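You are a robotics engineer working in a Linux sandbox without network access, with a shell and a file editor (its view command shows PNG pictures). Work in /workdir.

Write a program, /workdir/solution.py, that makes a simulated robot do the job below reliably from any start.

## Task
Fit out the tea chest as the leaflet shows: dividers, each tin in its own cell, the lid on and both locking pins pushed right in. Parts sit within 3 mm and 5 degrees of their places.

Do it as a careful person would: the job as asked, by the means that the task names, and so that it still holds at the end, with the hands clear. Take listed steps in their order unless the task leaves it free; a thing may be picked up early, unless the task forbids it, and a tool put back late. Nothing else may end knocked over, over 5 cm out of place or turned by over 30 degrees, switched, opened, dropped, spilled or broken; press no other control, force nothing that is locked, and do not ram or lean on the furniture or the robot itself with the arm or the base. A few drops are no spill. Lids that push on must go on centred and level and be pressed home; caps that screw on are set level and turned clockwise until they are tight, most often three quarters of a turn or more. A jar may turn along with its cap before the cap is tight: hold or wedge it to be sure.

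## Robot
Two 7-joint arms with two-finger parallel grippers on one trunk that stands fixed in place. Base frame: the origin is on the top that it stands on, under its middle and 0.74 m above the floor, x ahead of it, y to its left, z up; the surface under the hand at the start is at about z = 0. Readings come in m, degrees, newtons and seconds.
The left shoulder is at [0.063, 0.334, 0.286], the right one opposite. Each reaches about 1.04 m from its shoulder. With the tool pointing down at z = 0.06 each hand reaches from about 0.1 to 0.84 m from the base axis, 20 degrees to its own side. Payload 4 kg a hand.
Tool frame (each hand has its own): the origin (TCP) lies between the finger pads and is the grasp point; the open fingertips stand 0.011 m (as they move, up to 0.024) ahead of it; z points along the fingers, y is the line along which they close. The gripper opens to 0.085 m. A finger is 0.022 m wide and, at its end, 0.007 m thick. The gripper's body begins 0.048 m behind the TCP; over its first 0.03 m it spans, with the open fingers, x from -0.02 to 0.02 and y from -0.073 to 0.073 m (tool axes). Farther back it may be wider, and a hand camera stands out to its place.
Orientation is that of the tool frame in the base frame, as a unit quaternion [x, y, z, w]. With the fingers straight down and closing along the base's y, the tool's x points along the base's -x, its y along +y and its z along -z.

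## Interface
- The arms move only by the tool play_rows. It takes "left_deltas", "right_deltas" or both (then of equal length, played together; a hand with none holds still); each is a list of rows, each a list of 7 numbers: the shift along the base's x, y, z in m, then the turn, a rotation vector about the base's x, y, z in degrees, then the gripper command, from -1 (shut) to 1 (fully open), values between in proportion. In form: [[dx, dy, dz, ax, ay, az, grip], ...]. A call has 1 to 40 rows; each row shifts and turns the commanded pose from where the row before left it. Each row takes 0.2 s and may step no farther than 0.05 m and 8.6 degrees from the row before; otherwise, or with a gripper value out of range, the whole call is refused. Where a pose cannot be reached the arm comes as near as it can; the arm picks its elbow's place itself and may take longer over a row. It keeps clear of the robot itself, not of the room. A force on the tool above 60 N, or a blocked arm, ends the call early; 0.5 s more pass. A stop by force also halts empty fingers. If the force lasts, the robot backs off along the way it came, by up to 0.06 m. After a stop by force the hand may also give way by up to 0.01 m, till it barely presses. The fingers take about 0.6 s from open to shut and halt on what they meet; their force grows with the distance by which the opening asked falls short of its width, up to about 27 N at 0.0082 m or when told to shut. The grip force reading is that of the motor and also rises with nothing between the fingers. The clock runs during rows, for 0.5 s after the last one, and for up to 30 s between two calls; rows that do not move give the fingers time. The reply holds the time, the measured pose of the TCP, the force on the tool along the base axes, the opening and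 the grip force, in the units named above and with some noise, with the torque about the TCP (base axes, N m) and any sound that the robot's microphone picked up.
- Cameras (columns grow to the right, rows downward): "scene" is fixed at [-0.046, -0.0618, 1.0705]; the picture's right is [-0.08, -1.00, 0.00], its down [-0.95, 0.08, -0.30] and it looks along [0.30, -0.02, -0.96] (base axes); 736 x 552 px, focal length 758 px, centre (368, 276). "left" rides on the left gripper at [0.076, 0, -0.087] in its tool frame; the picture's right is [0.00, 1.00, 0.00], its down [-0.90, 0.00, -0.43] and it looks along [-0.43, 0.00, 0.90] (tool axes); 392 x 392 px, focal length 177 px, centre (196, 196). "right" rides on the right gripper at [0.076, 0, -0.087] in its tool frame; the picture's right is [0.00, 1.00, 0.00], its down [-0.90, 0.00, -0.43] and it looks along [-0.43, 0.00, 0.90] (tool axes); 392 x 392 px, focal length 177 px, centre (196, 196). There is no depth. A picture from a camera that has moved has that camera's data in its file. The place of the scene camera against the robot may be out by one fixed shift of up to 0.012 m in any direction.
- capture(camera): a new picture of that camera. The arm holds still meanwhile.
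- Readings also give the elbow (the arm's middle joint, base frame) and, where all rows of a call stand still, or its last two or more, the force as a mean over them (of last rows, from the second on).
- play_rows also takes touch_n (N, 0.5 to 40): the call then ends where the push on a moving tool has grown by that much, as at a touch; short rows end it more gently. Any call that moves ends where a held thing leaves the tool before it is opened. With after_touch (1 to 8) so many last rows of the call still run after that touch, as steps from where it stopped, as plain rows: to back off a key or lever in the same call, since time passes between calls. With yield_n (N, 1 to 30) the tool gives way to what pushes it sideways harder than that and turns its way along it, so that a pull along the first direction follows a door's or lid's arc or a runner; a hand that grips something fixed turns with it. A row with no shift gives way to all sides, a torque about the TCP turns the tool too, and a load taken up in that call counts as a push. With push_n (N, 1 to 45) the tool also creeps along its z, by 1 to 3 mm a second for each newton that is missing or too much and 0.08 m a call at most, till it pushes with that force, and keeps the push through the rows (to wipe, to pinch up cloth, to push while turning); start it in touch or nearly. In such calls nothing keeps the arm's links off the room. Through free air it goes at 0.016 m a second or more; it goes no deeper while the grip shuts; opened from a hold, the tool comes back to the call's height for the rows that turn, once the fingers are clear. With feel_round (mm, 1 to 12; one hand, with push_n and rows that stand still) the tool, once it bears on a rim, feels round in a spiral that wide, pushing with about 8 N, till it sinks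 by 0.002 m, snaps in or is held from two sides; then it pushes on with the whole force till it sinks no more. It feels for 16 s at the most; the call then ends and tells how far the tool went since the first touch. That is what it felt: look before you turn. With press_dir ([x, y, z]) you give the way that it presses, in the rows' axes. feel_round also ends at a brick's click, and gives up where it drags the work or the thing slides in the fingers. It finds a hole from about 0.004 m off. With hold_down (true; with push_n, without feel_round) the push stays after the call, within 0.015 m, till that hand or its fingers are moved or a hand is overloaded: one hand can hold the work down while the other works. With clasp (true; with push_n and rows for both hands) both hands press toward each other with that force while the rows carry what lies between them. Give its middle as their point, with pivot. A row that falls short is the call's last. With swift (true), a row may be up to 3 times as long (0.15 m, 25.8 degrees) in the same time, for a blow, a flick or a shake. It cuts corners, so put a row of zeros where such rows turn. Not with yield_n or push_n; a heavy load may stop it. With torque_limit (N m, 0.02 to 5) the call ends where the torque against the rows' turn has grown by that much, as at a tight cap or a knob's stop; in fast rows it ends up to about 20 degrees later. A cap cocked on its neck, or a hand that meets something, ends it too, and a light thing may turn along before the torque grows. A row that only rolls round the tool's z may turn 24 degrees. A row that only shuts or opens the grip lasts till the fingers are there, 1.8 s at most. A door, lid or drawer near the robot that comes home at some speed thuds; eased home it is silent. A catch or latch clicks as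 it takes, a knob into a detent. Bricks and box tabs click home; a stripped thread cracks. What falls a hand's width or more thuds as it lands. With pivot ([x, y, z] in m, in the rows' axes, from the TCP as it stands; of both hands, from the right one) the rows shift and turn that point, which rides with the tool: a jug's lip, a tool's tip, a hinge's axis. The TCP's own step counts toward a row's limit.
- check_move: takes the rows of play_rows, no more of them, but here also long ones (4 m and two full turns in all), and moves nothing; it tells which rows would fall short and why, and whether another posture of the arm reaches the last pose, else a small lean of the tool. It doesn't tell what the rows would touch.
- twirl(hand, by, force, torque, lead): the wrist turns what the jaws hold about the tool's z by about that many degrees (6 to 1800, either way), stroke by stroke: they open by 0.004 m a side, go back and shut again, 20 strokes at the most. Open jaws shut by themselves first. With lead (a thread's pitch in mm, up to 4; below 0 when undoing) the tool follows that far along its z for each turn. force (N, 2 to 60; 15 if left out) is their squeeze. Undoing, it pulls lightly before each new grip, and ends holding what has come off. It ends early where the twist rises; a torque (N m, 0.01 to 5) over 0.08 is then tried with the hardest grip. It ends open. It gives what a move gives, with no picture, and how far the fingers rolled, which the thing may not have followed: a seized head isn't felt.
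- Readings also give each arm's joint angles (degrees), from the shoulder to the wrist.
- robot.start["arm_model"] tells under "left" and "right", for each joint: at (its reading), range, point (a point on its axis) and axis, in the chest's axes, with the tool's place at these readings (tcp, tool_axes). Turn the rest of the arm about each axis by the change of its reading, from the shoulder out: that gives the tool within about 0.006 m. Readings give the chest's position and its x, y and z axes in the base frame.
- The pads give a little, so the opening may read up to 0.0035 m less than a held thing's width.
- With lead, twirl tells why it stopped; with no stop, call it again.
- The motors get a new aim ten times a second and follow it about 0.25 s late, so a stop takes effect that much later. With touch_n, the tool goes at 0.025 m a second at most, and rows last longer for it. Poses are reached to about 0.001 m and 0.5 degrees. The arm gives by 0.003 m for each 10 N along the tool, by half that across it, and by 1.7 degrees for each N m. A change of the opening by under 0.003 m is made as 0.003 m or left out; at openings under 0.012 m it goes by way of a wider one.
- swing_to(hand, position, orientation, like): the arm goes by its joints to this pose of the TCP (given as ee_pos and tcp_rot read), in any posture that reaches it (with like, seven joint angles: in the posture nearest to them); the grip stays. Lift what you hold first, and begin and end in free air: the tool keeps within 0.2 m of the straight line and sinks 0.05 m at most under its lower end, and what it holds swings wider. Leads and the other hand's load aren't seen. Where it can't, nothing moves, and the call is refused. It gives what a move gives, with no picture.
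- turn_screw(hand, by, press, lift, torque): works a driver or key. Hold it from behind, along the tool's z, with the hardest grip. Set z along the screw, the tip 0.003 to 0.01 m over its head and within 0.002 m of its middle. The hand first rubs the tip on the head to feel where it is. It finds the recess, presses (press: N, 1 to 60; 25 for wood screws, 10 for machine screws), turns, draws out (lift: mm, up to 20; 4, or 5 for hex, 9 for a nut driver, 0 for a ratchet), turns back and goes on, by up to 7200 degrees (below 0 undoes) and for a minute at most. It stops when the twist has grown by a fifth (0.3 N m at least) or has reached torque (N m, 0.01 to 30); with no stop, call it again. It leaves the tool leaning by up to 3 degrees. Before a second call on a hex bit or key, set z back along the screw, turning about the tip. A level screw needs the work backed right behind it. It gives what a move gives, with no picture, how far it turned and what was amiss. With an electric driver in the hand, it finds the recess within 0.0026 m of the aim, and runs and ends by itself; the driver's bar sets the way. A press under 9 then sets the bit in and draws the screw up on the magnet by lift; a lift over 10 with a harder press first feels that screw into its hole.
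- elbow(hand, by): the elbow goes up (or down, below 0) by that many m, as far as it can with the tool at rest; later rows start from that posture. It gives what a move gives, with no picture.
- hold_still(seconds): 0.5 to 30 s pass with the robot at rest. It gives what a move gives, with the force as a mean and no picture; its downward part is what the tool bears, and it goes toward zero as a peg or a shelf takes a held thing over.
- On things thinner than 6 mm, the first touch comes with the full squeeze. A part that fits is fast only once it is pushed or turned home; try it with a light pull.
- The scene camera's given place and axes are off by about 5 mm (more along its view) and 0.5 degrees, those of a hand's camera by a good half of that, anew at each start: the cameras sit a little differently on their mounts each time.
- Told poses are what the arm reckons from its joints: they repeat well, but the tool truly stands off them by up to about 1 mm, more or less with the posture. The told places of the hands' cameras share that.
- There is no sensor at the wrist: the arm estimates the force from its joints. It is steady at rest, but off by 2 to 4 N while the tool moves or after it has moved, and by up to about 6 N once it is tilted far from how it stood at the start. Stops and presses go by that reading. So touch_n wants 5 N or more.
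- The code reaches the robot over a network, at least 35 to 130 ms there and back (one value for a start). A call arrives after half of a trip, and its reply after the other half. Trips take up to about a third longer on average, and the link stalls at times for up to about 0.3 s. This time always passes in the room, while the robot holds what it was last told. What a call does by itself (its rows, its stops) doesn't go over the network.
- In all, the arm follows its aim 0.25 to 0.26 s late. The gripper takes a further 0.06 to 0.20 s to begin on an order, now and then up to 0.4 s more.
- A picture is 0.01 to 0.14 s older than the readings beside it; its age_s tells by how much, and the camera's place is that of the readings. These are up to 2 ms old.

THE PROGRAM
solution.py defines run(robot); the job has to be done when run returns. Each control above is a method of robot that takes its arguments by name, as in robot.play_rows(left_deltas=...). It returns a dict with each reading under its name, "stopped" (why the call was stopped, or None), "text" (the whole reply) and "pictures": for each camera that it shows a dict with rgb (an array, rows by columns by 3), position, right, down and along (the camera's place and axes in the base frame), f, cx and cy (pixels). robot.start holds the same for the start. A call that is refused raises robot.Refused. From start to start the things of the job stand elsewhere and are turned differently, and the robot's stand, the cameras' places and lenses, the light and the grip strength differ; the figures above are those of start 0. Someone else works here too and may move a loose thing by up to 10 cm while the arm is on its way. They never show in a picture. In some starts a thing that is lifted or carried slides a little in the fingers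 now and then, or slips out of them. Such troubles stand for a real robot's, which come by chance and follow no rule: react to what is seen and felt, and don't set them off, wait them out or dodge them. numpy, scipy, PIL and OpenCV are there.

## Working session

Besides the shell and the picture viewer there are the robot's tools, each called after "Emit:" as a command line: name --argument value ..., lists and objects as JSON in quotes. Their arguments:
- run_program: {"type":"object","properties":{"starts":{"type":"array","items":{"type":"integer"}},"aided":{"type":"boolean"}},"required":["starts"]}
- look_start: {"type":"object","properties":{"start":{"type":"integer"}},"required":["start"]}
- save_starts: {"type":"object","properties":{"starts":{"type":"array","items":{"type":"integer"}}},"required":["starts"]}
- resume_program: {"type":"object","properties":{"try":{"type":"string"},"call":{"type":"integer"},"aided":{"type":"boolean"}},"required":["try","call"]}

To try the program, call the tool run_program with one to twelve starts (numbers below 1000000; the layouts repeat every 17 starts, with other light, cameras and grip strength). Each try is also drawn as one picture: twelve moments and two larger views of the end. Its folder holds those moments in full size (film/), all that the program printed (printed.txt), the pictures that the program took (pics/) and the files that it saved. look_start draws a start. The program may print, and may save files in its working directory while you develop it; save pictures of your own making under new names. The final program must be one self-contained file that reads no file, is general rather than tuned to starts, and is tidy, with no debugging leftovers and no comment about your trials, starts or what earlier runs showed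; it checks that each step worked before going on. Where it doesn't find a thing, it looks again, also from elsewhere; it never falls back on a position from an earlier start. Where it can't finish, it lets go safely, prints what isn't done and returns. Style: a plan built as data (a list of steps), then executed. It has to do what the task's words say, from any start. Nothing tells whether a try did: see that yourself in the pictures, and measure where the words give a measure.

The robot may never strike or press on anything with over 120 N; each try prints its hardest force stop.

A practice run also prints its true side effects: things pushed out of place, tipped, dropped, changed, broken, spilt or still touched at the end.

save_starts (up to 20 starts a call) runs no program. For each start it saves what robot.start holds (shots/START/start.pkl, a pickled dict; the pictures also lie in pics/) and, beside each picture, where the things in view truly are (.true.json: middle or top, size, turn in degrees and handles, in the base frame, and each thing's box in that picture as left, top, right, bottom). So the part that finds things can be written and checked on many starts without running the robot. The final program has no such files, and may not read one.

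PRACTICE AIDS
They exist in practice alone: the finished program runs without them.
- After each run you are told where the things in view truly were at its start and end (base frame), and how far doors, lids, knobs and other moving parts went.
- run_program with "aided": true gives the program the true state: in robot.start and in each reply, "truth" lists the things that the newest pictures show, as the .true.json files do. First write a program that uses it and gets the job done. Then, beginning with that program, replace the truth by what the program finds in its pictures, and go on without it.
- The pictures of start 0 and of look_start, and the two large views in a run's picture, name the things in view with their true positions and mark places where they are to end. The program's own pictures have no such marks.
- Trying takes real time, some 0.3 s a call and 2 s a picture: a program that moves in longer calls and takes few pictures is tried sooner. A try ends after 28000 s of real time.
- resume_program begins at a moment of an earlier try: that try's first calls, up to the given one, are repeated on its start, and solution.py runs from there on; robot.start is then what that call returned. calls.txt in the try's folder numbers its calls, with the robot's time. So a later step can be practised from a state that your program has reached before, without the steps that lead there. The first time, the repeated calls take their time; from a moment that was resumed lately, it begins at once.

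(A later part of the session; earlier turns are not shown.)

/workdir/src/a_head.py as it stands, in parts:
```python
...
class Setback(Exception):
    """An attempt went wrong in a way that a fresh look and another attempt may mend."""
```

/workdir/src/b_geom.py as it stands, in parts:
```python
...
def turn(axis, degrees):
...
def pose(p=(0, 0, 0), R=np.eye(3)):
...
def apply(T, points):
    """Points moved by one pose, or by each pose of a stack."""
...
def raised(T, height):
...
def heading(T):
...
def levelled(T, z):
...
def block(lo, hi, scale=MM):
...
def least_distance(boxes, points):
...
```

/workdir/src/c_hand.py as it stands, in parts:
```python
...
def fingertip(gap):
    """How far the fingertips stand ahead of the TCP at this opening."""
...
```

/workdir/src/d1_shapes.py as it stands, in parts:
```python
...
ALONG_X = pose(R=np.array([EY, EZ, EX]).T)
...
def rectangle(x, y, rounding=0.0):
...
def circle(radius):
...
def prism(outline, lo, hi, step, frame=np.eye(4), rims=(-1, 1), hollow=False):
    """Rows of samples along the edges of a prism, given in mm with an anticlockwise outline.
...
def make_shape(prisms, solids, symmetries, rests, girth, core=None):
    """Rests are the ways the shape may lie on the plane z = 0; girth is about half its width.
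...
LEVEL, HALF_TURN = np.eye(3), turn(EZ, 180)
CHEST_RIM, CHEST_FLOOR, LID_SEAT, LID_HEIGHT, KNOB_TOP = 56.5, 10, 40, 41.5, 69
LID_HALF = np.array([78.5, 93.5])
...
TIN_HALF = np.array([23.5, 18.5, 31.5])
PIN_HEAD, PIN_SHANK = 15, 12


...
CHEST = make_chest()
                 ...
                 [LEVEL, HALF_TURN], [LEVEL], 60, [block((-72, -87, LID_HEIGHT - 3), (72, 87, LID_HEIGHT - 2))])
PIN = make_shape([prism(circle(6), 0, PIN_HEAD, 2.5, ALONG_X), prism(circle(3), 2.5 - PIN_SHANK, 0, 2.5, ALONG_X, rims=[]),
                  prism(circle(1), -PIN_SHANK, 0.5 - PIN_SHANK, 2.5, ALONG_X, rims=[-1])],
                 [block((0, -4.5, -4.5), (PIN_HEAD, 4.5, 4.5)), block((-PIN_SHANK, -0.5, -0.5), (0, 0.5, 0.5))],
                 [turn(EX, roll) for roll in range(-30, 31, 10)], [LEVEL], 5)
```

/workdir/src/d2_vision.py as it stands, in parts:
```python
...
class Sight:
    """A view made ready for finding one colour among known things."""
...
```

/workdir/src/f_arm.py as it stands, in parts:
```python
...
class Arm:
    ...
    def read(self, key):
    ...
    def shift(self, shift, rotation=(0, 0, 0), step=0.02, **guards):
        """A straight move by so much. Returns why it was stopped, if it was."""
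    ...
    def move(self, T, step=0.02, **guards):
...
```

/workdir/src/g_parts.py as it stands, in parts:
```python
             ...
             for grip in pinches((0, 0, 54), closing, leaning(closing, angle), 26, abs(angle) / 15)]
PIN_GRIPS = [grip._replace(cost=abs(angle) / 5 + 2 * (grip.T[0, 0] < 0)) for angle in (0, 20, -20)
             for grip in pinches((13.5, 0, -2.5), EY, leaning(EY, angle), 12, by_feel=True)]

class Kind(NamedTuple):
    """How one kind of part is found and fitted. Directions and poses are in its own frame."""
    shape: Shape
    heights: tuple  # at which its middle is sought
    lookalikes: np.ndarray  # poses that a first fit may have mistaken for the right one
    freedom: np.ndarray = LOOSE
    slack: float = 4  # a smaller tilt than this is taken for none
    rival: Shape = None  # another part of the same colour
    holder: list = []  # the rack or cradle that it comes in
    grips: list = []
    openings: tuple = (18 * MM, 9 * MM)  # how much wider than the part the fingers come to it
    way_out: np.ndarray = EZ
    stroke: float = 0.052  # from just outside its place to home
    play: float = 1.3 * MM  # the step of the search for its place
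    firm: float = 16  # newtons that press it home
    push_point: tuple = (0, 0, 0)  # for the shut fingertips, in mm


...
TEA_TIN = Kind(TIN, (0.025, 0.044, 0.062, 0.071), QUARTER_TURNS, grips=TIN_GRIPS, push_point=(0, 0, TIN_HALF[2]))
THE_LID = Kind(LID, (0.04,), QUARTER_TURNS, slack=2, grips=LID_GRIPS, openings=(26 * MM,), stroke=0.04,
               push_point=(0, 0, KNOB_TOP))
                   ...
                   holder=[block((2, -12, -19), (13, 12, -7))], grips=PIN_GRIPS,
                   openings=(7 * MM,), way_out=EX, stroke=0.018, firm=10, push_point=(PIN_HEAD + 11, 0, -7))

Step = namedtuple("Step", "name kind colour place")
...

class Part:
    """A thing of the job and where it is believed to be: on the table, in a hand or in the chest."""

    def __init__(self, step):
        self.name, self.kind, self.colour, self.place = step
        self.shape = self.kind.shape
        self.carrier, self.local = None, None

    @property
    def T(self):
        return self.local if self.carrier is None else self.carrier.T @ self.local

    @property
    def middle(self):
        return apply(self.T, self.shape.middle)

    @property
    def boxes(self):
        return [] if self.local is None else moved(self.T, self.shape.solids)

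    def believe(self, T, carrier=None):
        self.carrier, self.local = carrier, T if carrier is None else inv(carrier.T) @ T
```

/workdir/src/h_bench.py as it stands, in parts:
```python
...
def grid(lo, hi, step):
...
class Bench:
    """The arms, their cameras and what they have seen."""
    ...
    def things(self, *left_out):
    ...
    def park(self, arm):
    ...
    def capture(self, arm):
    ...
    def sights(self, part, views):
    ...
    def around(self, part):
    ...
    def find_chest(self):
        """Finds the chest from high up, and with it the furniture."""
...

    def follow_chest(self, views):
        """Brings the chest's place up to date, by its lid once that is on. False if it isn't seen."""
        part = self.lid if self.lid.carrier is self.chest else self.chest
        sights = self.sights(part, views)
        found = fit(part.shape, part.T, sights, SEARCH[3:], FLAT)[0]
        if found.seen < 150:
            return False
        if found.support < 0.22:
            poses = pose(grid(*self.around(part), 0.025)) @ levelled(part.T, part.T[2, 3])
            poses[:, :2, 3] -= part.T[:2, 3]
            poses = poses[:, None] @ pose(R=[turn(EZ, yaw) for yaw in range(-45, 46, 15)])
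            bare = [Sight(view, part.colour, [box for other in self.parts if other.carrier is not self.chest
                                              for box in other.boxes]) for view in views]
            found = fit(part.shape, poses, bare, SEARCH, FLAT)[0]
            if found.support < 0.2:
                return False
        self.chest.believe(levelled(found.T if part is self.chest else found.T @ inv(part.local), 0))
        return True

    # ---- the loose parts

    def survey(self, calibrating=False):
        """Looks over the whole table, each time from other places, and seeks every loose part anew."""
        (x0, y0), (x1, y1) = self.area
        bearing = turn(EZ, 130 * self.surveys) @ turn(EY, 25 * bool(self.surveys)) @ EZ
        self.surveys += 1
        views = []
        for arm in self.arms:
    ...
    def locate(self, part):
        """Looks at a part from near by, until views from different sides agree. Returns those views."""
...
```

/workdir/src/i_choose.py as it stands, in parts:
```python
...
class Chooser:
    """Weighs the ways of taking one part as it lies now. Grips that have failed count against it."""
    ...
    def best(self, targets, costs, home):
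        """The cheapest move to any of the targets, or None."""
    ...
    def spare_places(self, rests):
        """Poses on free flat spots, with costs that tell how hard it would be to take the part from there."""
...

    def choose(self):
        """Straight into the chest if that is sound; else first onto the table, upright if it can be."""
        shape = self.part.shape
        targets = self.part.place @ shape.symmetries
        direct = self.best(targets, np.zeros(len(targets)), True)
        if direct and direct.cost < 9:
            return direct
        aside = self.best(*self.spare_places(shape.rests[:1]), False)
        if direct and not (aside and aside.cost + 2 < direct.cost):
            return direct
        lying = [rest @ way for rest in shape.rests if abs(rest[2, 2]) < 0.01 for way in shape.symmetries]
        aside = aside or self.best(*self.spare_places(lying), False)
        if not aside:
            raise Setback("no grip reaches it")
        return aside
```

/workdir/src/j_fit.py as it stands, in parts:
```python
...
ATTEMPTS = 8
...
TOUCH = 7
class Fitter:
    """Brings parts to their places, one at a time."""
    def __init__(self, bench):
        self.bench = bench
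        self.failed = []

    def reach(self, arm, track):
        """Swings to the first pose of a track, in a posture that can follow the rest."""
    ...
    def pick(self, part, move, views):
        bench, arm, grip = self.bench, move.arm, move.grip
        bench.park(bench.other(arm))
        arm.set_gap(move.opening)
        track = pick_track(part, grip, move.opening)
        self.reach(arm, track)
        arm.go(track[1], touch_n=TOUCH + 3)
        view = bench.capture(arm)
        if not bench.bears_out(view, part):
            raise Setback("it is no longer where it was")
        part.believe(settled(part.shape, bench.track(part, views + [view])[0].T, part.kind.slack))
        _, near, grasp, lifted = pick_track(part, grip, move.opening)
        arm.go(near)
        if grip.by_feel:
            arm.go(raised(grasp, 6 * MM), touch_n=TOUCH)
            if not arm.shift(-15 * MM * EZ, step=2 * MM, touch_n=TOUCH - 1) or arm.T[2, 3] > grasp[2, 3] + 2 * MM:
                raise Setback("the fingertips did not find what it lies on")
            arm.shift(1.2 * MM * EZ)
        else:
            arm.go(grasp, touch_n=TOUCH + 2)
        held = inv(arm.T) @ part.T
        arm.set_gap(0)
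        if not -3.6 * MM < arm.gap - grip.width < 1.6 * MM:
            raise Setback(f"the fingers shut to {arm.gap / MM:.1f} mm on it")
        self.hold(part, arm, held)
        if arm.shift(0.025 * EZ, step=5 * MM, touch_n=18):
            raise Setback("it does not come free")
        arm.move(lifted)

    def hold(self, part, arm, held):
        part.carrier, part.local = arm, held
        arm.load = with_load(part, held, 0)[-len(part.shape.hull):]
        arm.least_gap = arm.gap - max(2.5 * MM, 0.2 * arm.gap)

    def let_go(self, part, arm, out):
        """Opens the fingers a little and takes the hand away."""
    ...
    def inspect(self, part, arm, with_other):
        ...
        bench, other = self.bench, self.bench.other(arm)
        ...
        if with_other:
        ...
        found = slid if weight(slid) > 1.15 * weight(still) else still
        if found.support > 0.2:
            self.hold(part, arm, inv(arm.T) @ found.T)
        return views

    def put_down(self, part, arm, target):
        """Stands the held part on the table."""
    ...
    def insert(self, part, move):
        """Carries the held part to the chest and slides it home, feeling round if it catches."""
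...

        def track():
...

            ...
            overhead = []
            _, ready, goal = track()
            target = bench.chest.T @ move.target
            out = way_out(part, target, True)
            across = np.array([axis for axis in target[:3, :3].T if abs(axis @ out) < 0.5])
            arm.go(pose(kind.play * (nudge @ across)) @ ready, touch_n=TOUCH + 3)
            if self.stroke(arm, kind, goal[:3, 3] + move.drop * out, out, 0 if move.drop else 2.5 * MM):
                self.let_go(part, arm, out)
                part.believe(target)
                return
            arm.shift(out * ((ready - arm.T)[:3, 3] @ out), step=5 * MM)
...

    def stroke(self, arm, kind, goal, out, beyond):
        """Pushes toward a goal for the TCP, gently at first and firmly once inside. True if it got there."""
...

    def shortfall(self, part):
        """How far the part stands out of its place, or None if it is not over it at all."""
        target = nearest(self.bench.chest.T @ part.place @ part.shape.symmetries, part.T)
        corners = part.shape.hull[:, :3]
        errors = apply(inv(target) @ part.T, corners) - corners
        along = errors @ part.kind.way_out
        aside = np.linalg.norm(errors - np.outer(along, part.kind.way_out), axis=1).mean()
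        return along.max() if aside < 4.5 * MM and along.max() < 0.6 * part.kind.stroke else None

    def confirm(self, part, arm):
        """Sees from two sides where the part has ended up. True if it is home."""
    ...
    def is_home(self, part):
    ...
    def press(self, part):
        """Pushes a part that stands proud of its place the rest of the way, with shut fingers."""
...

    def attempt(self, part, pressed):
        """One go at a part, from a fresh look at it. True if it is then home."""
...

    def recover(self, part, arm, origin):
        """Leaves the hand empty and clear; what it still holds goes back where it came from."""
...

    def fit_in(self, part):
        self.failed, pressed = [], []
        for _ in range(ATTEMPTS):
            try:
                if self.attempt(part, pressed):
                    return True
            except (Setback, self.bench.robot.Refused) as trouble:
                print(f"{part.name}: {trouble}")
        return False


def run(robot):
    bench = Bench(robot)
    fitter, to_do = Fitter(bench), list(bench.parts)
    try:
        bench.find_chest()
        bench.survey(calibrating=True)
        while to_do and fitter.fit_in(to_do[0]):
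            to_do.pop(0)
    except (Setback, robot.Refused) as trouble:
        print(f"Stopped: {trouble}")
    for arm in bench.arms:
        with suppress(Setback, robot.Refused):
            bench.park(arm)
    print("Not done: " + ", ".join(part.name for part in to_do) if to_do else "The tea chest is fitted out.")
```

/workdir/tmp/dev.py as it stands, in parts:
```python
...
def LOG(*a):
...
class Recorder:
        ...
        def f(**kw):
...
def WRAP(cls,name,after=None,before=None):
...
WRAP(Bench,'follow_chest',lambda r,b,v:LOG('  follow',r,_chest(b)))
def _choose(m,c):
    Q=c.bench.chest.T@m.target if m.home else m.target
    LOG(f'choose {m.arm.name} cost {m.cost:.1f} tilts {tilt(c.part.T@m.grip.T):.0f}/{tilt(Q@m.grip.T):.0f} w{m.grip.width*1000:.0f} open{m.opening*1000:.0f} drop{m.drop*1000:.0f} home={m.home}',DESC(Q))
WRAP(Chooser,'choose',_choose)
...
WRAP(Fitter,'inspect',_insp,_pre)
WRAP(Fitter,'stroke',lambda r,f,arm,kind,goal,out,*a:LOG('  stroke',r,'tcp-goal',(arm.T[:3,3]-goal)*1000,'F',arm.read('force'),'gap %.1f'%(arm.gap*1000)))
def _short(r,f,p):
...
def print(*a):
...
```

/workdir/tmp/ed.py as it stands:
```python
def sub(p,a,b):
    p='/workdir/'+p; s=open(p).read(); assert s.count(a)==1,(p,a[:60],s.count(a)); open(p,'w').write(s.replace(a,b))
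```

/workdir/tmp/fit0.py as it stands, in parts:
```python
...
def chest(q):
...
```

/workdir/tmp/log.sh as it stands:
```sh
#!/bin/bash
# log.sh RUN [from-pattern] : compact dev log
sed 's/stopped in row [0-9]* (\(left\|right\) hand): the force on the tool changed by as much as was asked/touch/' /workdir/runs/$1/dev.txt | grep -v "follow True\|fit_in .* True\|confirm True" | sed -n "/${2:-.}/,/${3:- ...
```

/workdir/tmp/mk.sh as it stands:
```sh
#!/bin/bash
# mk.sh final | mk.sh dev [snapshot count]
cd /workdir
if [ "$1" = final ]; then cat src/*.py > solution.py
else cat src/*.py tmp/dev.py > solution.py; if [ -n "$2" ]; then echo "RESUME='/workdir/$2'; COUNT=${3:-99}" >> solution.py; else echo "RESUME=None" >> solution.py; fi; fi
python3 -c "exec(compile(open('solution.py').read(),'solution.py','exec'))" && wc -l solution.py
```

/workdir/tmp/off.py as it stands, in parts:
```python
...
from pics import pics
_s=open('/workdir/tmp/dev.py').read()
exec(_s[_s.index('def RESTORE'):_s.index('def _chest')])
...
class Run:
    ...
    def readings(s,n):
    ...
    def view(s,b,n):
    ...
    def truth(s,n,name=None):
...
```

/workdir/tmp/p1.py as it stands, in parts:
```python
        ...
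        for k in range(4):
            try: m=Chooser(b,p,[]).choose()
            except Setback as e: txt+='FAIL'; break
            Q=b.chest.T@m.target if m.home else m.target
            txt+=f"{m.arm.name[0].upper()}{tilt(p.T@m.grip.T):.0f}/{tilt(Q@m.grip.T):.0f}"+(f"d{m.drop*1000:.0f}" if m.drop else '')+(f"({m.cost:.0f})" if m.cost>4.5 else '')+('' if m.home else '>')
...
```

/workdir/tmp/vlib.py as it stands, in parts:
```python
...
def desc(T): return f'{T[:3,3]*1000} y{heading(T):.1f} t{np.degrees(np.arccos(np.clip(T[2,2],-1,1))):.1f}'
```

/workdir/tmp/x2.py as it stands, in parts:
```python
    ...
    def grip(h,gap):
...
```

```bash
cd /workdir && cat > tmp/e1.py <<'E'
from ed import sub
sub('src/g_parts.py','''PIN_GRIPS = [grip._replace(cost=abs(angle) / 5 + 2 * (grip.T[0, 0] < 0)) for angle in (0, 20, -20)
''','''PIN_GRIPS = [grip._replace(cost=angle / 10 + 3 * (grip.T[0, 0] < 0)) for angle in (0, 10)
''')
sub('src/d1_shapes.py','range(-30, 31, 10)]','range(-30, 31, 5)]')
sub('src/g_parts.py','''    play: float = 1.3 * MM  # the step of the search for its place
''','''    stops: tuple = (-2.5 * MM,)  # how far short of home each push of that stroke is aimed
    play: float = 1.3 * MM  # the step of the search for its place
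''')
sub('src/g_parts.py','''                   openings=(7 * MM,), way_out=EX, stroke=0.018, firm=10, push_point=(PIN_HEAD + 11, 0, -7))
''','''                   openings=(7 * MM,), way_out=EX, stroke=0.018, stops=(7.5 * MM, 2.5 * MM, -3.5 * MM), firm=10,
                   push_point=(PIN_HEAD + 11, 0, -7))
''')
sub('src/j_fit.py','''            arm.go(raised(grasp, 6 * MM), touch_n=TOUCH)
            if not arm.shift(-15 * MM * EZ, step=2 * MM, touch_n=TOUCH - 1) or arm.T[2, 3] > grasp[2, 3] + 2 * MM:
                raise Setback("the fingertips did not find what it lies on")
            arm.shift(1.2 * MM * EZ)
''','''            self.feel_down(part, arm, grasp)
''')
sub('src/j_fit.py','''    def hold(self, part, arm, held):
''','''    def feel_down(self, part, arm, grasp):
        """Sets the fingertips on what a pin lies on, takes the pin's height from that and lifts them a little."""
        arm.go(raised(grasp, 6 * MM), touch_n=TOUCH)
        if not arm.shift(-15 * MM * EZ, step=2 * MM, touch_n=TOUCH - 1) or arm.T[2, 3] > grasp[2, 3] + 3 * MM:
            raise Setback("the fingertips did not find what it lies on")
        ground = apply(arm.T, fingertip(arm.gap) * EZ)[2]
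        axis = ground + (PIN_OVER_CRADLE if ground > MAT_TOP + 4.5 * MM else PIN_RADIUS) * MM
        part.believe(levelled(part.T, axis))
        arm.shift(1.2 * MM * EZ)

    def hold(self, part, arm, held):
''')
sub('src/d1_shapes.py','PIN_HEAD, PIN_SHANK = 15, 12\n','PIN_HEAD, PIN_SHANK, PIN_RADIUS, PIN_OVER_CRADLE = 15, 12, 6, 2.9\n')
sub('src/d1_shapes.py','prism(circle(6), 0, PIN_HEAD, 2.5, ALONG_X), prism(circle(3)','prism(circle(PIN_RADIUS), 0, PIN_HEAD, 2.5, ALONG_X),\n                  prism(circle(3)')
sub('src/j_fit.py','''        if found.support > 0.2:
            self.hold(part, arm, inv(arm.T) @ found.T)
''','''        corners = part.shape.hull[:, :3]
        change = np.linalg.norm(apply(found.T, corners) - apply(part.T, corners), axis=1).max()
        if found.support > 0.2 and change > part.kind.least_slide:
            self.hold(part, arm, inv(arm.T) @ found.T)
''')
sub('src/g_parts.py','''    way_out: np.ndarray = EZ
''','''    least_slide: float = 0.0  # a smaller slide in the fingers is taken for an error of the cameras
    way_out: np.ndarray = EZ
''')
sub('src/g_parts.py','''                   openings=(7 * MM,), way_out=EX, stroke=0.018, stops=(7.5 * MM, 2.5 * MM, -3.5 * MM), firm=10,
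                   push_point=(PIN_HEAD + 11, 0, -7))
''','''                   openings=(7 * MM,), least_slide=3 * MM, way_out=EX, stroke=0.018,
                   stops=(7.5 * MM, 2.5 * MM, -3.5 * MM), firm=10, push_point=(PIN_HEAD + 11, 0, -7))
''')
s=open('/workdir/src/j_fit.py').read()
a=s.index('    def stroke('); b=s.index('    def shortfall(')
s=s[:a]+'''    def stroke(self, part, move, out):
        """Pushes the held part toward its place, gently at first and firmly once inside. True if it got there.

        The chest stands loose, so a part that catches from the side would shove it along unfelt.
        """
        bench, arm, kind = self.bench, move.arm, part.kind

        def left():
            return (part.T - bench.chest.T @ move.target)[:3, 3] @ out - move.drop

        for stop in (0,) if move.drop else kind.stops:
            stopped = arm.shift(-out * (left() - stop), step=kind.stroke / 13, touch_n=TOUCH)
            if stopped and left() < 0.6 * kind.stroke:
                arm.shift(-out * (max(left() - stop, 0) + 1.5 * MM), step=kind.stroke / 26, touch_n=kind.firm)
            if out[2] < 0.5:
                bench.follow_chest([bench.capture(arm)])
            if left() > max(stop + 1.8 * MM, 3 * MM):
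                return False
        return True

'''+s[b:]
open('/workdir/src/j_fit.py','w').write(s)
sub('src/j_fit.py','''            _, ready, goal = track()
            target = bench.chest.T @ move.target
''','''            ready, target = track()[1], bench.chest.T @ move.target
''')
sub('src/j_fit.py','''            if self.stroke(arm, kind, goal[:3, 3] + move.drop * out, out, 0 if move.drop else 2.5 * MM):
                self.let_go(part, arm, out)
                part.believe(target)
''','''            if self.stroke(part, move, out):
                self.let_go(part, arm, out)
                part.believe(bench.chest.T @ move.target)
''')
sub('tmp/dev.py',"""WRAP(Fitter,'stroke',lambda r,f,arm,kind,goal,out,*a:LOG('  stroke',r,'tcp-goal',(arm.T[:3,3]-goal)*1000,'F',arm.read('force'),'gap %.1f'%(arm.gap*1000)))""",
"""WRAP(Fitter,'stroke',lambda r,f,p,m,out:LOG('  stroke',r,'part-goal',(p.T-f.bench.chest.T@m.target)[:3,3]*1000,'F',m.arm.read('force'),'gap %.1f'%(m.arm.gap*1000)))""")
E
cd tmp && python3 e1.py && cd .. && python3 tmp/p1.py 1
```

```text
0 9s map:L15/15 map:L15/15 map:L15/15 map:R0/0 red:R0/0 yel:R0/0 blu:L30/60(5)>L0/0 gre:R0/0 ora:R0/0 bla:R30/30>R0/0d10 pur:L0/0 pin:L0/0 whi:R15/15d14(5) wal:R0/0 ivo:R0/0 ivo:R10/18
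1 6s map:L0/0 map:L0/0 map:R0/0 map:R0/0 red:R0/0 yel:R0/0 blu:R0/0 gre:R17/15 ora:R0/0 bla:L15/15d14(5) pur:R0/0 pin:R14/0 whi:R15/15d14(6) wal:L0/0 ivo:R0/0 ivo:R0/0
2 16s map:L0/0 map:L0/0 map:R0/0 map:R0/0 red:R0/0>L45/45>R0/0 yel:R12/15 blu:R0/0 gre:R15/15 ora:R15/15 bla:L11/15d14(5) pur:L0/0 pin:L0/0 whi:L0/0d12(5) wal:L0/0 ivo:R0/0 ivo:R0/0
3 3s map:L15/15 map:R0/0 map:R0/0 map:R0/0 red:R0/0 yel:R0/0 blu:R0/0 gre:R0/0 ora:R15/15 bla:R15/15d14(6) pur:L0/0 pin:L0/0 white tin? wal:R0/0 ivo:R0/0 ivo:R0/0
4 10s map:L0/0 map:L0/0 map:L0/0 map:L0/0 red:R0/0 yel:L15/15 blu:R0/0 gre:R0/0 ora:R19/15 bla:L19/30>R0/0d12 pur:R0/0d12(5) pin:L0/0 whi:R15/15d14(6) wal:R0/0 ivo:R0/0 ivo:L0/0
5 5s map:R0/0 map:R0/0 map:R0/0 map:R0/0 red:L0/0 yel:L0/0 blu:L0/0 gre:L15/15 ora:L30/30d16(9) bla:L0/0d12 pur:L19/0 pin:L0/0 whi:L30/30d16(8) wal:L0/0 ivo:R0/0 ivo:R0/0
6 7s map:L0/0 map:R0/0 map:R0/0 map:R0/0 red:R3/15 yel:L0/0 blu:R0/0 gre:L45/45>R0/0 ora:R36/30d4(8) bla:L0/0d12 pur:L15/15 pin:L0/0 whi:L0/0d12(5) wal:L0/0 ivo:R0/0 ivo:L0/0
7 6s map:L0/0 map:L0/0 map:R0/0 map:R0/0 red:R3/15 yel:L0/0 blu:R0/0 gre:R0/0 ora:R30/30(5) bla:L0/0d12 pur:L0/0 pin:R0/0 whi:L15/15d14(6) wal:L0/0 ivo:R0/0 ivo:R0/0
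8 8s map:L30/30(6) map:L0/0 map:L0/0 map:L0/0 red:R0/0 yel:R15/15 blu:R0/0 gre:R0/0 ora:R30/60(7)>R0/0 bla:R30/30d16(9) pur:L3/45>R0/0 pin:L24/15 whi:R15/15d14(6) wal:R0/0 ivo:R0/0 ivo:R10/18
9 3s map:L0/0 map:L0/0 map:L0/0 map:L0/0 red:R0/0 yel:L0/0 blu:R17/0 gre:R0/0 ora:R15/15 bla:L15/15d14(6) pur:R0/0 pin:R0/0 white tin? wal:L0/0 ivo:R0/0 ivo:L0/0
10 5s map:R0/0 map:L0/0 map:R0/0 map:R0/0 red:L0/0 yel:L0/0 blu:R0/0 gre:R0/0 ora:R15/15 bla:L15/15d14(5) pur:L0/0 pin:L0/0 whi:L21/15d14(6) wal:L0/0 ivo:R0/0 ivo:R0/0
11 5s map:L0/0 map:L0/0 map:R0/0 map:R0/0 red:R0/0 yel:R0/0 blu:R0/0 gre:R0/0 ora:R0/0 bla:L0/0d12 pur:R30/30(6) pin:R0/0 whi:L17/0d12 wal:L0/0 ivo:R0/0 ivo:R0/0
12 5s map:L15/15 map:R0/0 map:R0/0 map:R0/0 red:R0/0 yel:R0/0 blu:R0/0 gre:L15/0 ora:R0/0 bla:R30/30d16(9) pur:L0/0 pin:L0/0 whi:L45/45(5)>L0/0d12 wal:L0/0 ivo:R0/0 ivo:R0/0
13 10s map:L0/0 map:L0/0 map:R0/0 map:R0/0 red:R0/0 yel:R0/0 blu:R0/0 gre:R15/75(6)>R0/0 ora:R15/15 bla:L0/0d12 pur:R30/60(5)>R0/0 pin:R0/0 whi:L15/15d14(5) wal:L0/0 ivo:R0/0 ivo:R0/0
14 5s map:L15/15 map:R0/0 map:R0/0 map:R0/0 red:R0/0 yel:R0/0 blu:R0/0 gre:R0/0 ora:L0/0 bla:R15/15d14(6) pur:L0/0 pin:L0/0 whi:R15/15d14(5) wal:L0/0 ivo:R0/0 ivo:R0/0
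15 9s map:L15/15 map:L15/15 map:L15/15 map:R0/0 red:R30/60(6)>L0/0 yel:R0/0 blu:L0/0 gre:R15/75(5)>R0/0 ora:R0/0 bla:R45/45>R0/0d10 pur:L0/0 pin:L0/0 whi:R15/15d14(5) wal:R0/0 ivo:R0/0 ivo:R10/18
16 7s map:L15/15 map:L15/15 map:R0/0 map:R0/0 red:R0/0 yel:R0/0 blu:L29/15 gre:L15/15 ora:R0/0 bla:R18/15d14(6) pur:L15/15 pin:L0/0 whi:R15/15d14(5) wal:L0/0 ivo:R0/0 ivo:R10/18
```

```bash
cd /workdir && W=200 tmp/log.sh 011_start5 "left pin" | head -70; grep -n follow runs/011_start5/dev.txt | tail -20
```

```text
[69 144s c18]   survey left pin [ 441.8 -119.3   20.6] y-87.1 t0.0
[69 144s c18]   survey right pin [439.8 -66.9  19.4] y90.4 t0.0
[69 144s c18]   flat 1641
[69 144s c18] ===== lid
[74 168s c18] locate [404.2 470.    9.1] y-0.5 t0.0 2 views merit 0.59 | truth d=[1.2 0.  0.1] y-91.0 t0
[74 168s c18] choose left cost 0.8 tilts 0/0 w26 open52 drop0 home=True [334.2 125.8  40. ] y-0.1 t0.0
[91 197s c19] picked gap 25.9 held-nominal [-0.2 -0.1  0. ] | truth d=[ 0.4 -0.   0.4] y-91.0 t0
[93 213s c19]   follow False chest [334.2 125.8   0. ] y-0.1 t0.0
[112 246s c20]   inspect 2 views d(tool) [ 0.5  0.9 -0.1] [0.6 0.  0.5] sup 0.54 | truth d=[-0.2  0.5  1. ] y-91.0 t0
[117 253s c20]    stop: touch [334.2 125.2 117.6] F [1.0, -3.3, -0.7] touch 7
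[118 254s c20]   stroke True tcp-goal [ 0.2 -0.4  0. ] F [-0.8 -4.6  8.4] gap 25.9
[125 262s c20]   shortfall 0.7 [ 0.7 -1.9  0.3] [ 0.  -0.2  0.2] | truth d=[ 0.  -0.6  0.3] y-90.0 t0
[125 262s c20] ===== left pin
[155 310s c22] PRINT left pin: no two views of it agree
[179 342s c23] PRINT left pin: no two views of it agree
[207 383s c26] locate [ 442.3 -122.    20.8] y-87.8 t0.0 2 views merit 0.54 | truth d=[0.4 1.  1.8] y-88.0 t0
[207 383s c26] choose right cost 1.0 tilts 0/0 w12 open19 drop0 home=True [333.5 220.6  48.3] y90.0 t0.0
[223 405s c26]    stop: touch [ 443.3 -135.3   40.3] F [-0.1, 0.5, 1.3] touch 6
[227 410s c26] picked gap 11.5 held-nominal [ 0.2 -1.   0.7] | truth d=[-1.   0.   1.6] y-88.0 t0
[241 434s c26]   inspect 2 views d(tool) [0. 0. 0.] [0. 0. 0.] sup 0.06 | truth d=[ 1.2 -0.4  1.8] y90.0 t0
[246 439s c26]    stop: touch [332.5 242.9  69.9] F [0.6, 0.5, 1.1] touch 7
[246 439s c26]   stroke False tcp-goal [-0.7 11.1  0.8] F [0.6 0.5 1.1] gap 11.5
[253 459s c28]   inspect 2 views d(tool) [0. 0. 0.] [0. 0. 0.] sup 0.07 | truth d=[1.2 0.1 1.4] y91.0 t1
[258 464s c28]   stroke True tcp-goal [0.8 0.5 1.8] F [1.9 4.9 1.7] gap 11.5
[265 475s c28]   shortfall 1.3 [ 1.2 -0.6  0. ] [-0.   0.7  0.4] | truth d=[-0.4  0.2  0.3] y90.0 t7
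[265 475s c28] ===== right pin
[291 516s c30] PRINT right pin: no two views of it agree
[320 557s c32] PRINT right pin: no two views of it agree
[337 584s c34] locate [439.5 -66.6  19.7] y92.1 t0.0 2 views merit 0.48 | truth d=[-0.5  0.4  0.7] y92.0 t0
[337 584s c34] choose left cost 0.9 tilts 0/0 w12 open19 drop0 home=True [332.7  30.4  48.3] y-90.1 t0.0
[354 607s c34]    stop: touch [439.7 -53.1  40.1] F [-0.6, -2.0, 2.1] touch 6
[358 612s c34] picked gap 11.5 held-nominal [0.1 0.5 1.4] | truth d=[-0.2 -0.3  1.9] y92.0 t1
[374 646s c36]   inspect 2 views d(tool) [0. 0. 0.] [0. 0. 0.] sup 0.06 | truth d=[ 1.3 -1.1  1.9] y-90.0 t0
[379 651s c36]    stop: touch [333.2   8.3  68.8] F [2.7, -2.1, 0.3] touch 7
[380 653s c36]   stroke True tcp-goal [ 0.5 -0.4  2.1] F [ 2.6 -8.4  1.8] gap 11.5
[387 663s c37] confirm False
[409 712s c39] PRINT right pin: no two views of it agree
[439 779s c53]   survey back long divider [ 252.  -104.9   28.2] y92.4 t0.0
[439 779s c53]   survey front long divider [ 296.8 -103.3   28.6] y92.4 t0.0
[439 779s c53]   survey left short divider [387.6 -99.7  28.6] y92.3 t0.0
[439 779s c53]   survey right short divider [ 341.8 -101.7   28.7] y92.4 t0.0
[439 779s c53]   survey red tin [ 441.8 -186.8   39.7] y31.5 t0.0
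[439 779s c53]   survey yellow tin [ 332.7 -227.    40. ] y142.2 t0.0
[439 779s c53]   survey blue tin [333.4 326.   39.2] y90.0 t0.0
[439 779s c53]   survey green tin [268.4 346.4  38.4] y89.1 t0.0
[439 779s c53]   survey orange tin [160.  333.9  31.5] y19.7 t0.0
[439 779s c53]   survey black tin [ 239.6 -247.2   39.3] y126.9 t0.0
[439 779s c53]   survey purple tin [465.4 282.2  39.4] y118.6 t19.2
[439 779s c53]   survey pink tin [398.5 326.1  39.8] y89.7 t0.0
[439 779s c53]   survey white tin [ 94.6 472.9  31.5] y101.3 t0.0
[439 779s c53]   survey right pin [332.9  26.6  10.5] y-87.8 t0.0
[439 779s c53]   flat 1573
[456 823s c55] PRINT right pin: no two views of it agree
[460 831s c56] locate [333.   22.3   4.8] y-89.8 t0.0 2 views merit 0.26 | truth d=[-0.  -1.7 -1.2] y-90.0 t1
[460 831s c56] choose left cost 0.7 tilts 0/0 w12 open19 drop0 home=True [334.2  41.9  48.3] y-90.2 t0.0
[468 841s c56] RECOVER Setback('it is no longer where it was')
[470 844s c56] PRINT right pin: it is no longer where it was
[507 916s c70]   survey back long divider [ 251.4 -104.7   27.3] y92.3 t0.0
[507 916s c70]   survey front long divider [ 296.3 -102.9   27.6] y92.2 t0.0
[507 916s c70]   survey left short divider [ 341.1 -101.5   27.7] y92.3 t0.0
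[507 916s c70]   survey right short divider [385.7 -99.5  27.6] y92.4 t0.0
[507 916s c70]   survey red tin [ 441.  -186.4   39.3] y31.0 t0.0
[507 916s c70]   survey yellow tin [ 332.3 -226.7   39.4] y142.9 t0.0
[507 916s c70]   survey blue tin [332.9 326.5  38.8] y89.5 t0.0
[507 916s c70]   survey green tin [268.5 346.9  38.5] y89.5 t0.0
[507 916s c70]   survey orange tin [159.7 334.5  31.5] y20.2 t0.0
[507 916s c70]   survey black tin [ 238.8 -247.    39.4] y126.2 t0.0
[507 916s c70]   survey purple tin [464.7 282.3  39.7] y117.9 t20.2
[507 916s c70]   survey pink tin [397.8 325.9  39.9] y89.7 t0.0
[507 916s c70]   survey white tin [ 94.2 473.8  31.5] y101.1 t0.0
2:[26 49s c2]   follow True chest [335.5 121.7   0. ] y0.1 t0.0
4:[59 131s c5]   follow True chest [333.8 124.9   0. ] y-1.8 t0.0
6:[69 144s c6]   follow True chest [334.2 125.8   0. ] y-0.1 t0.0
28:[93 213s c19]   follow False chest [334.2 125.8   0. ] y-0.1 t0.0
30:[112 246s c20]   follow True chest [333.5 127.3   0. ] y-0.0 t0.0
43:[229 418s c26]   follow True chest [333.9 125.9   0. ] y0.0 t0.0
45:[241 434s c26]   follow True chest [334.4 125.3   0. ] y0.2 t0.0
49:[253 459s c28]   follow True chest [334.5 123.7   0. ] y0.4 t0.0
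51:[265 475s c28]   follow True chest [332.9 123.7   0. ] y-0.1 t0.0
62:[360 621s c34]   follow True chest [333.7 123.1   0. ] y0.2 t0.0
64:[374 646s c36]   follow True chest [333.1 122.8   0. ] y0.2 t0.0
67:[387 663s c36]   follow True chest [332.4 133.6   0. ] y1.3 t0.0
70:[439 779s c42]   follow True chest [334.5 135.2   0. ] y-0.2 t0.0
91:[507 916s c59]   follow True chest [334.4 135.5   0. ] y-0.0 t0.0
```

```bash
cd /workdir && cat > tmp/q3.py <<'E'
from off import *
for run in ('011_start5','011_start11'):
    r=Run(run)
    for n in r.caps:
        if n<130: continue
        rd=r.readings(n); h=r.L[n][1]['camera']
        if not(.010<rd[h+'_finger_gap']<.013): continue
        b=r.bench(n); v=r.view(b,n); c0=b.chest.T
        if b.lid.carrier is not b.chest: continue
        t=r.truth(n,'lid')
        s=b.sights(b.lid,[v]); f=fit(LID,b.lid.T,s,SEARCH[3:],FLAT)[0]
        ok=b.follow_chest([v]); print(run,n,h,np.array(rd[h+'_ee_pos'])*1000,ok,desc(b.chest.T),'sup %.2f seen %.0f'%(f.support,f.seen),t and (np.array(t[0]['centre'])*1000,t[0]['yaw']))
E
python3 tmp/q3.py; python3 tmp/pics.py 011_start5 228 254 3 1
```

```text
011_start5 229 right [332.4 251.8 130.8] True [333.94 124.91   0.  ] y0.1 t0.0 sup 0.38 seen 374 (array([334., 126.,  75.]), -90.0)
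011_start5 238 right [333.4 251.1  69.7] True [334.02 124.92   0.  ] y0.1 t0.0 sup 0.42 seen 251 (array([334., 126.,  75.]), -90.0)
011_start5 248 right [333.2 249.1  68.8] True [333.45 123.55   0.  ] y0.2 t0.0 sup 0.35 seen 237 (array([334., 124.,  75.]), -90.0)
011_start5 360 left [332.2  -1.3 130.7] True [333.67 123.41   0.  ] y0.1 t0.0 sup 0.38 seen 370 (array([334., 124.,  75.]), -90.0)
011_start5 369 left [333.8  -1.3  67.8] True [333.86 123.55   0.  ] y-0.6 t0.0 sup 0.33 seen 263 (array([334., 124.,  75.]), -90.0)
011_start11 154 right [334.4 152.  132.5] True [334.5   25.59   0.  ] y-0.2 t0.0 sup 0.36 seen 372 (array([335.,  26.,  75.]), 90.0)
011_start11 163 right [334.1 150.7  70.9] True [334.69  24.84   0.  ] y0.1 t0.0 sup 0.52 seen 228 (array([335.,  26.,  75.]), 90.0)
011_start11 209 left [ 334.7 -100.9  131.8] True [334.09  25.37   0.  ] y0.0 t0.0 sup 0.39 seen 339 (array([335.,  25.,  75.]), 90.0)
011_start11 218 left [ 333.7 -100.4   70.3] True [335.29  25.59   0.  ] y-1.3 t0.0 sup 0.37 seen 205 (array([335.,  25.,  75.]), 90.0)
{229: '262_right.png', 238: '272_right.png', 240: '274_left.png', 248: '282_right.png', 251: '286_left.png'}
```

View /workdir/tmp/a.png

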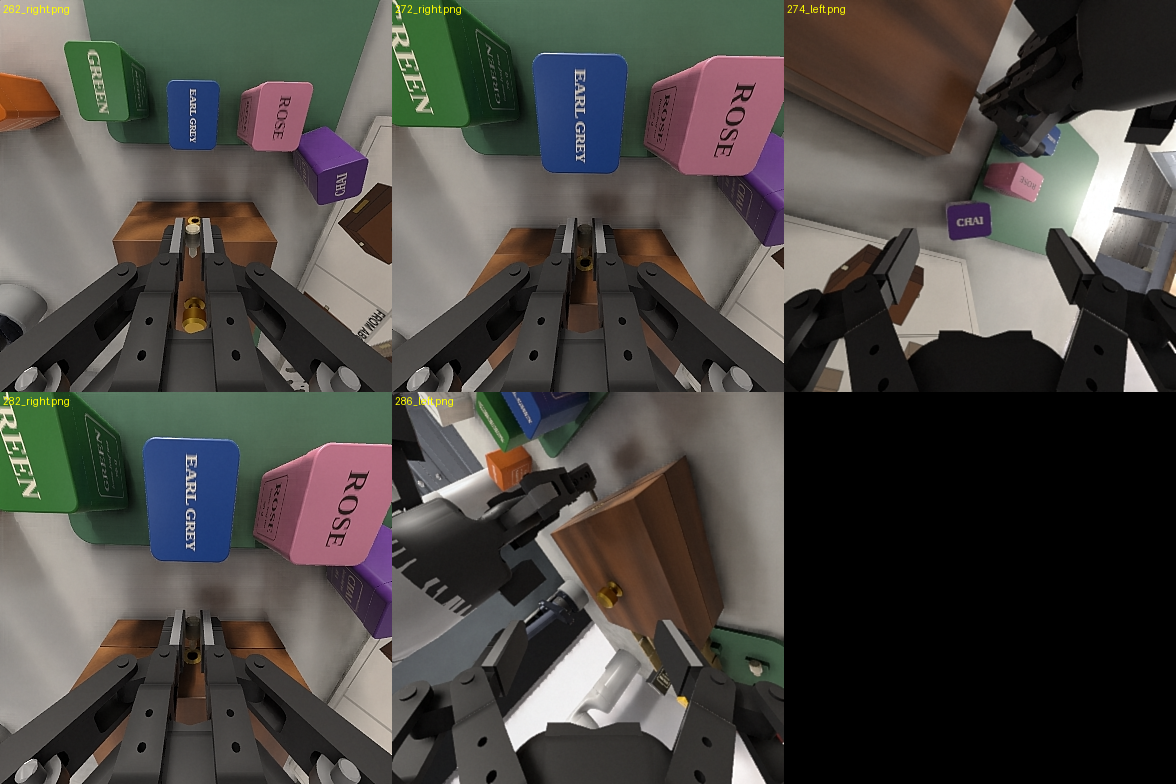

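```bash
cd /workdir && cat > tmp/e2.py <<'E'
from ed import sub
sub('src/d1_shapes.py','''PIN = make_shape(''','''SHUT_CHEST = make_shape([prism(rectangle(*LID_HALF), 0, LID_SEAT + LID_HEIGHT, 7)],
                        [block((*-LID_HALF, 0), (*LID_HALF, LID_SEAT + LID_HEIGHT))], [LEVEL, HALF_TURN], [LEVEL], 60)
PIN = make_shape(''')
s=open('/workdir/src/h_bench.py').read()
a=s.index('    def follow_chest('); b=s.index('    # ---- the loose parts')
s=s[:a]+'''    def follow_chest(self, views):
        """Brings the chest's place up to date. False if it isn't seen."""
        chest, lid = self.chest, self.lid
        shape, own = (SHUT_CHEST, [chest, lid]) if lid.carrier is chest else (CHEST, [chest])
        found = fit(shape, chest.T, [Sight(view, chest.colour, self.things(*own)) for view in views], SEARCH[3:], FLAT)[0]
        if found.seen < 150:
            return False
        if found.support < 0.22:
            turns = [turn(EZ, heading(chest.T) + yaw) for yaw in range(-45, 46, 15)]
            others = self.things(chest, *[part for part in self.parts if part.carrier is chest])
            found = fit(shape, pose(grid(*self.around(chest), 0.025)[:, None], turns),
                        [Sight(view, chest.colour, others) for view in views], SEARCH, FLAT)[0]
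            if found.support < 0.2:
                return False
        chest.believe(levelled(found.T, 0))
        return True

'''+s[b:]
open('/workdir/src/h_bench.py','w').write(s)
E
cd tmp && python3 e2.py && cd .. && sed -i 's/s=b.sights(b.lid,\[v\]); f=fit(LID,b.lid.T,s,SEARCH\[3:\],FLAT)\[0\]/s=[Sight(v,"walnut",b.things(b.lid,b.chest))]; f=fit(SHUT_CHEST,b.chest.T,s,SEARCH[3:],FLAT)[0]/' tmp/q3.py && python3 tmp/q3.py
```

```text
011_start5 229 right [332.4 251.8 130.8] True [333.95 124.64   0.  ] y0.1 t0.0 sup 0.57 seen 413 (array([334., 126.,  75.]), -90.0)
011_start5 238 right [333.4 251.1  69.7] True [333.9  124.38   0.  ] y-0.3 t0.0 sup 0.55 seen 288 (array([334., 126.,  75.]), -90.0)
011_start5 248 right [333.2 249.1  68.8] True [333.32 123.52   0.  ] y-0.1 t0.0 sup 0.55 seen 284 (array([334., 124.,  75.]), -90.0)
011_start5 360 left [332.2  -1.3 130.7] True [333.79 123.49   0.  ] y0.1 t0.0 sup 0.59 seen 402 (array([334., 124.,  75.]), -90.0)
011_start5 369 left [333.8  -1.3  67.8] True [333.82 123.84   0.  ] y-0.0 t0.0 sup 0.60 seen 312 (array([334., 124.,  75.]), -90.0)
011_start11 154 right [334.4 152.  132.5] True [334.31  24.86   0.  ] y-0.3 t0.0 sup 0.50 seen 408 (array([335.,  26.,  75.]), 90.0)
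011_start11 163 right [334.1 150.7  70.9] True [334.41  24.65   0.  ] y0.0 t0.0 sup 0.59 seen 270 (array([335.,  26.,  75.]), 90.0)
011_start11 209 left [ 334.7 -100.9  131.8] True [334.08  25.51   0.  ] y0.0 t0.0 sup 0.47 seen 370 (array([335.,  25.,  75.]), 90.0)
011_start11 218 left [ 333.7 -100.4   70.3] True [333.64  25.66   0.  ] y0.9 t0.0 sup 0.51 seen 262 (array([335.,  25.,  75.]), 90.0)
```

```bash
cd /workdir && cat > tmp/e3.py <<'E'
from ed import sub
s=open('/workdir/src/i_choose.py').read()
a=s.index('    def choose(')
s=s[:a]+'''    def upright_aside(self):
        return self.best(*self.spare_places(self.part.shape.rests[:1]), False)

    def lying_aside(self):
        shape = self.part.shape
        lying = [rest @ way for rest in shape.rests if abs(rest[2, 2]) < 0.01 for way in shape.symmetries]
        return self.best(*self.spare_places(lying), False)

    def choose(self):
        """Straight into the chest if that is sound; else first onto the table. None if no grip reaches it."""
        targets = self.part.place @ self.part.shape.symmetries
        direct = self.best(targets, np.zeros(len(targets)), True)
        if direct and direct.cost < 7.5:
            return direct
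        aside = self.upright_aside()
        if direct and not (aside and aside.cost + 3 < direct.cost):
            return direct
        return aside or self.lying_aside()
'''
open('/workdir/src/i_choose.py','w').write(s)
s=open('/workdir/src/j_fit.py').read()
a=s.index('    def attempt('); b=s.index('    def recover(')
s=s[:a]+'''    def carry(self, part, move, views):
        """Takes a part and brings it to the move's target."""
        origin = part.T
        try:
            self.pick(part, move, views)
            if move.home:
                self.insert(part, move)
            else:
                self.put_down(part, move.arm, move.target)
        except (Setback, self.bench.robot.Refused):
            self.failed.append((move.arm, move.grip))
            self.recover(part, move.arm, origin)
            raise

    def make_room(self, part):
        """Looks over the table again and sets aside a loose neighbour that hems the part in."""
        bench = self.bench
        bench.survey()
        if not part.boxes or Chooser(bench, part, self.failed).choose():
            return
        surface = apply(part.T, part.shape.hull[:, :3])
        gaps = {other: least_distance(other.boxes, surface).min() for other in bench.parts
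                if other is not part and other.carrier is None and other.kind in (TEA_TIN, THE_LID)}
        for other in sorted((other for other in gaps if gaps[other] < 0.04), key=gaps.get):
            views = bench.locate(other)
            move = Chooser(bench, other, []).upright_aside()
            if move:
                return self.carry(other, move, views)
        raise Setback("no grip reaches it")

    def attempt(self, part):
        """One go at a part, from a fresh look at it. True if it is then home."""
        views = self.bench.locate(part)
        if self.is_home(part):
            return True
        if self.shortfall(part) is not None and self.presses < 2:
            self.presses += 1
            return self.confirm(part, self.press(part))
        move = Chooser(self.bench, part, self.failed).choose()
        if not move:
            self.make_room(part)
            return False
        self.carry(part, move, views)
        return move.home and self.confirm(part, move.arm)

'''+s[b:]
a=s.index('    def fit_in('); 
s=s[:a]+'''    def fit_in(self, part):
        """Brings a part to its place; if it was put there before, sees that it still is. True if it is home."""
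        self.failed, self.presses = [], 0
        for _ in range(ATTEMPTS):
            try:
                if self.attempt(part):
                    return True
            except (Setback, self.bench.robot.Refused) as trouble:
                print(f"{part.name}: {trouble}")
        return False


def run(robot):
    bench = Bench(robot)
    fitter = Fitter(bench)
    to_do = bench.parts + [part for part in bench.parts if part.name in LOOK_AGAIN]
    try:
        bench.find_chest()
        bench.survey(calibrating=True)
        while to_do and fitter.fit_in(to_do[0]):
            to_do.pop(0)
    except (Setback, robot.Refused) as trouble:
        print(f"Stopped: {trouble}")
    for arm in bench.arms:
        with suppress(Setback, robot.Refused):
            bench.park(arm)
    names = dict.fromkeys(part.name for part in to_do)
    print("Not done: " + ", ".join(names) if names else "The tea chest is fitted out.")
'''
open('/workdir/src/j_fit.py','w').write(s)
sub('src/j_fit.py','''        self.failed = []

''','''        self.failed, self.presses = [], 0

''')
sub('src/g_parts.py''',''']


class Part:''',''']
# The pins fit loosely, so work on one may shake the other out.
LOOK_AGAIN = ["left pin", "right pin"]


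class Part:''')
sub('tmp/dev.py',"""def _choose(m,c):
""","""def _choose(m,c):
    if not m: return LOG('choose NONE')
""")
sub('tmp/p1.py',"""            try: m=Chooser(b,p,[]).choose()
            except Setback as e: txt+='FAIL'; break
""","""            m=Chooser(b,p,[]).choose()
            if not m: txt+='FAIL'; break
""")
sub('src/j_fit.py','other.kind in (TEA_TIN, THE_LID)}','(other.kind is TEA_TIN or other is bench.lid)}')
E
cd tmp && python3 e3.py && cd .. && python3 tmp/p1.py 1 5 6 8 12 && tmp/mk.sh dev
```

```text
5 10s map:R0/0 map:R0/0 map:R0/0 map:R0/0 red:L0/0 yel:L0/0 blu:L0/0 gre:L15/15 ora:L30/30>R0/0 bla:L0/0d12 pur:L19/0 pin:L0/0 whi:L30/30>R0/0d12 wal:L0/0 ivo:R0/0 ivo:R0/0
6 9s map:L0/0 map:R0/0 map:R0/0 map:R0/0 red:R3/15 yel:L0/0 blu:R0/0 gre:L45/45>R0/0 ora:R36/30>R0/0 bla:L0/0d12 pur:L15/15 pin:L0/0 whi:L0/0d12(5) wal:L0/0 ivo:R0/0 ivo:L0/0
8 12s map:L30/30(6) map:L0/0 map:L0/0 map:L0/0 red:R0/0 yel:R15/15 blu:R0/0 gre:R0/0 ora:R30/60(7)>R0/0 bla:R30/30>R0/0d12 pur:L3/45>R0/0 pin:L24/15 whi:R15/15d14(6) wal:R0/0 ivo:R0/0 ivo:R10/18
12 8s map:L15/15 map:R0/0 map:R0/0 map:R0/0 red:R0/0 yel:R0/0 blu:R0/0 gre:L15/0 ora:R0/0 bla:R30/30>L0/0d12 pur:L0/0 pin:L0/0 whi:L45/45(5)>L0/0d12 wal:L0/0 ivo:R0/0 ivo:R0/0
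2017 solution.py
```

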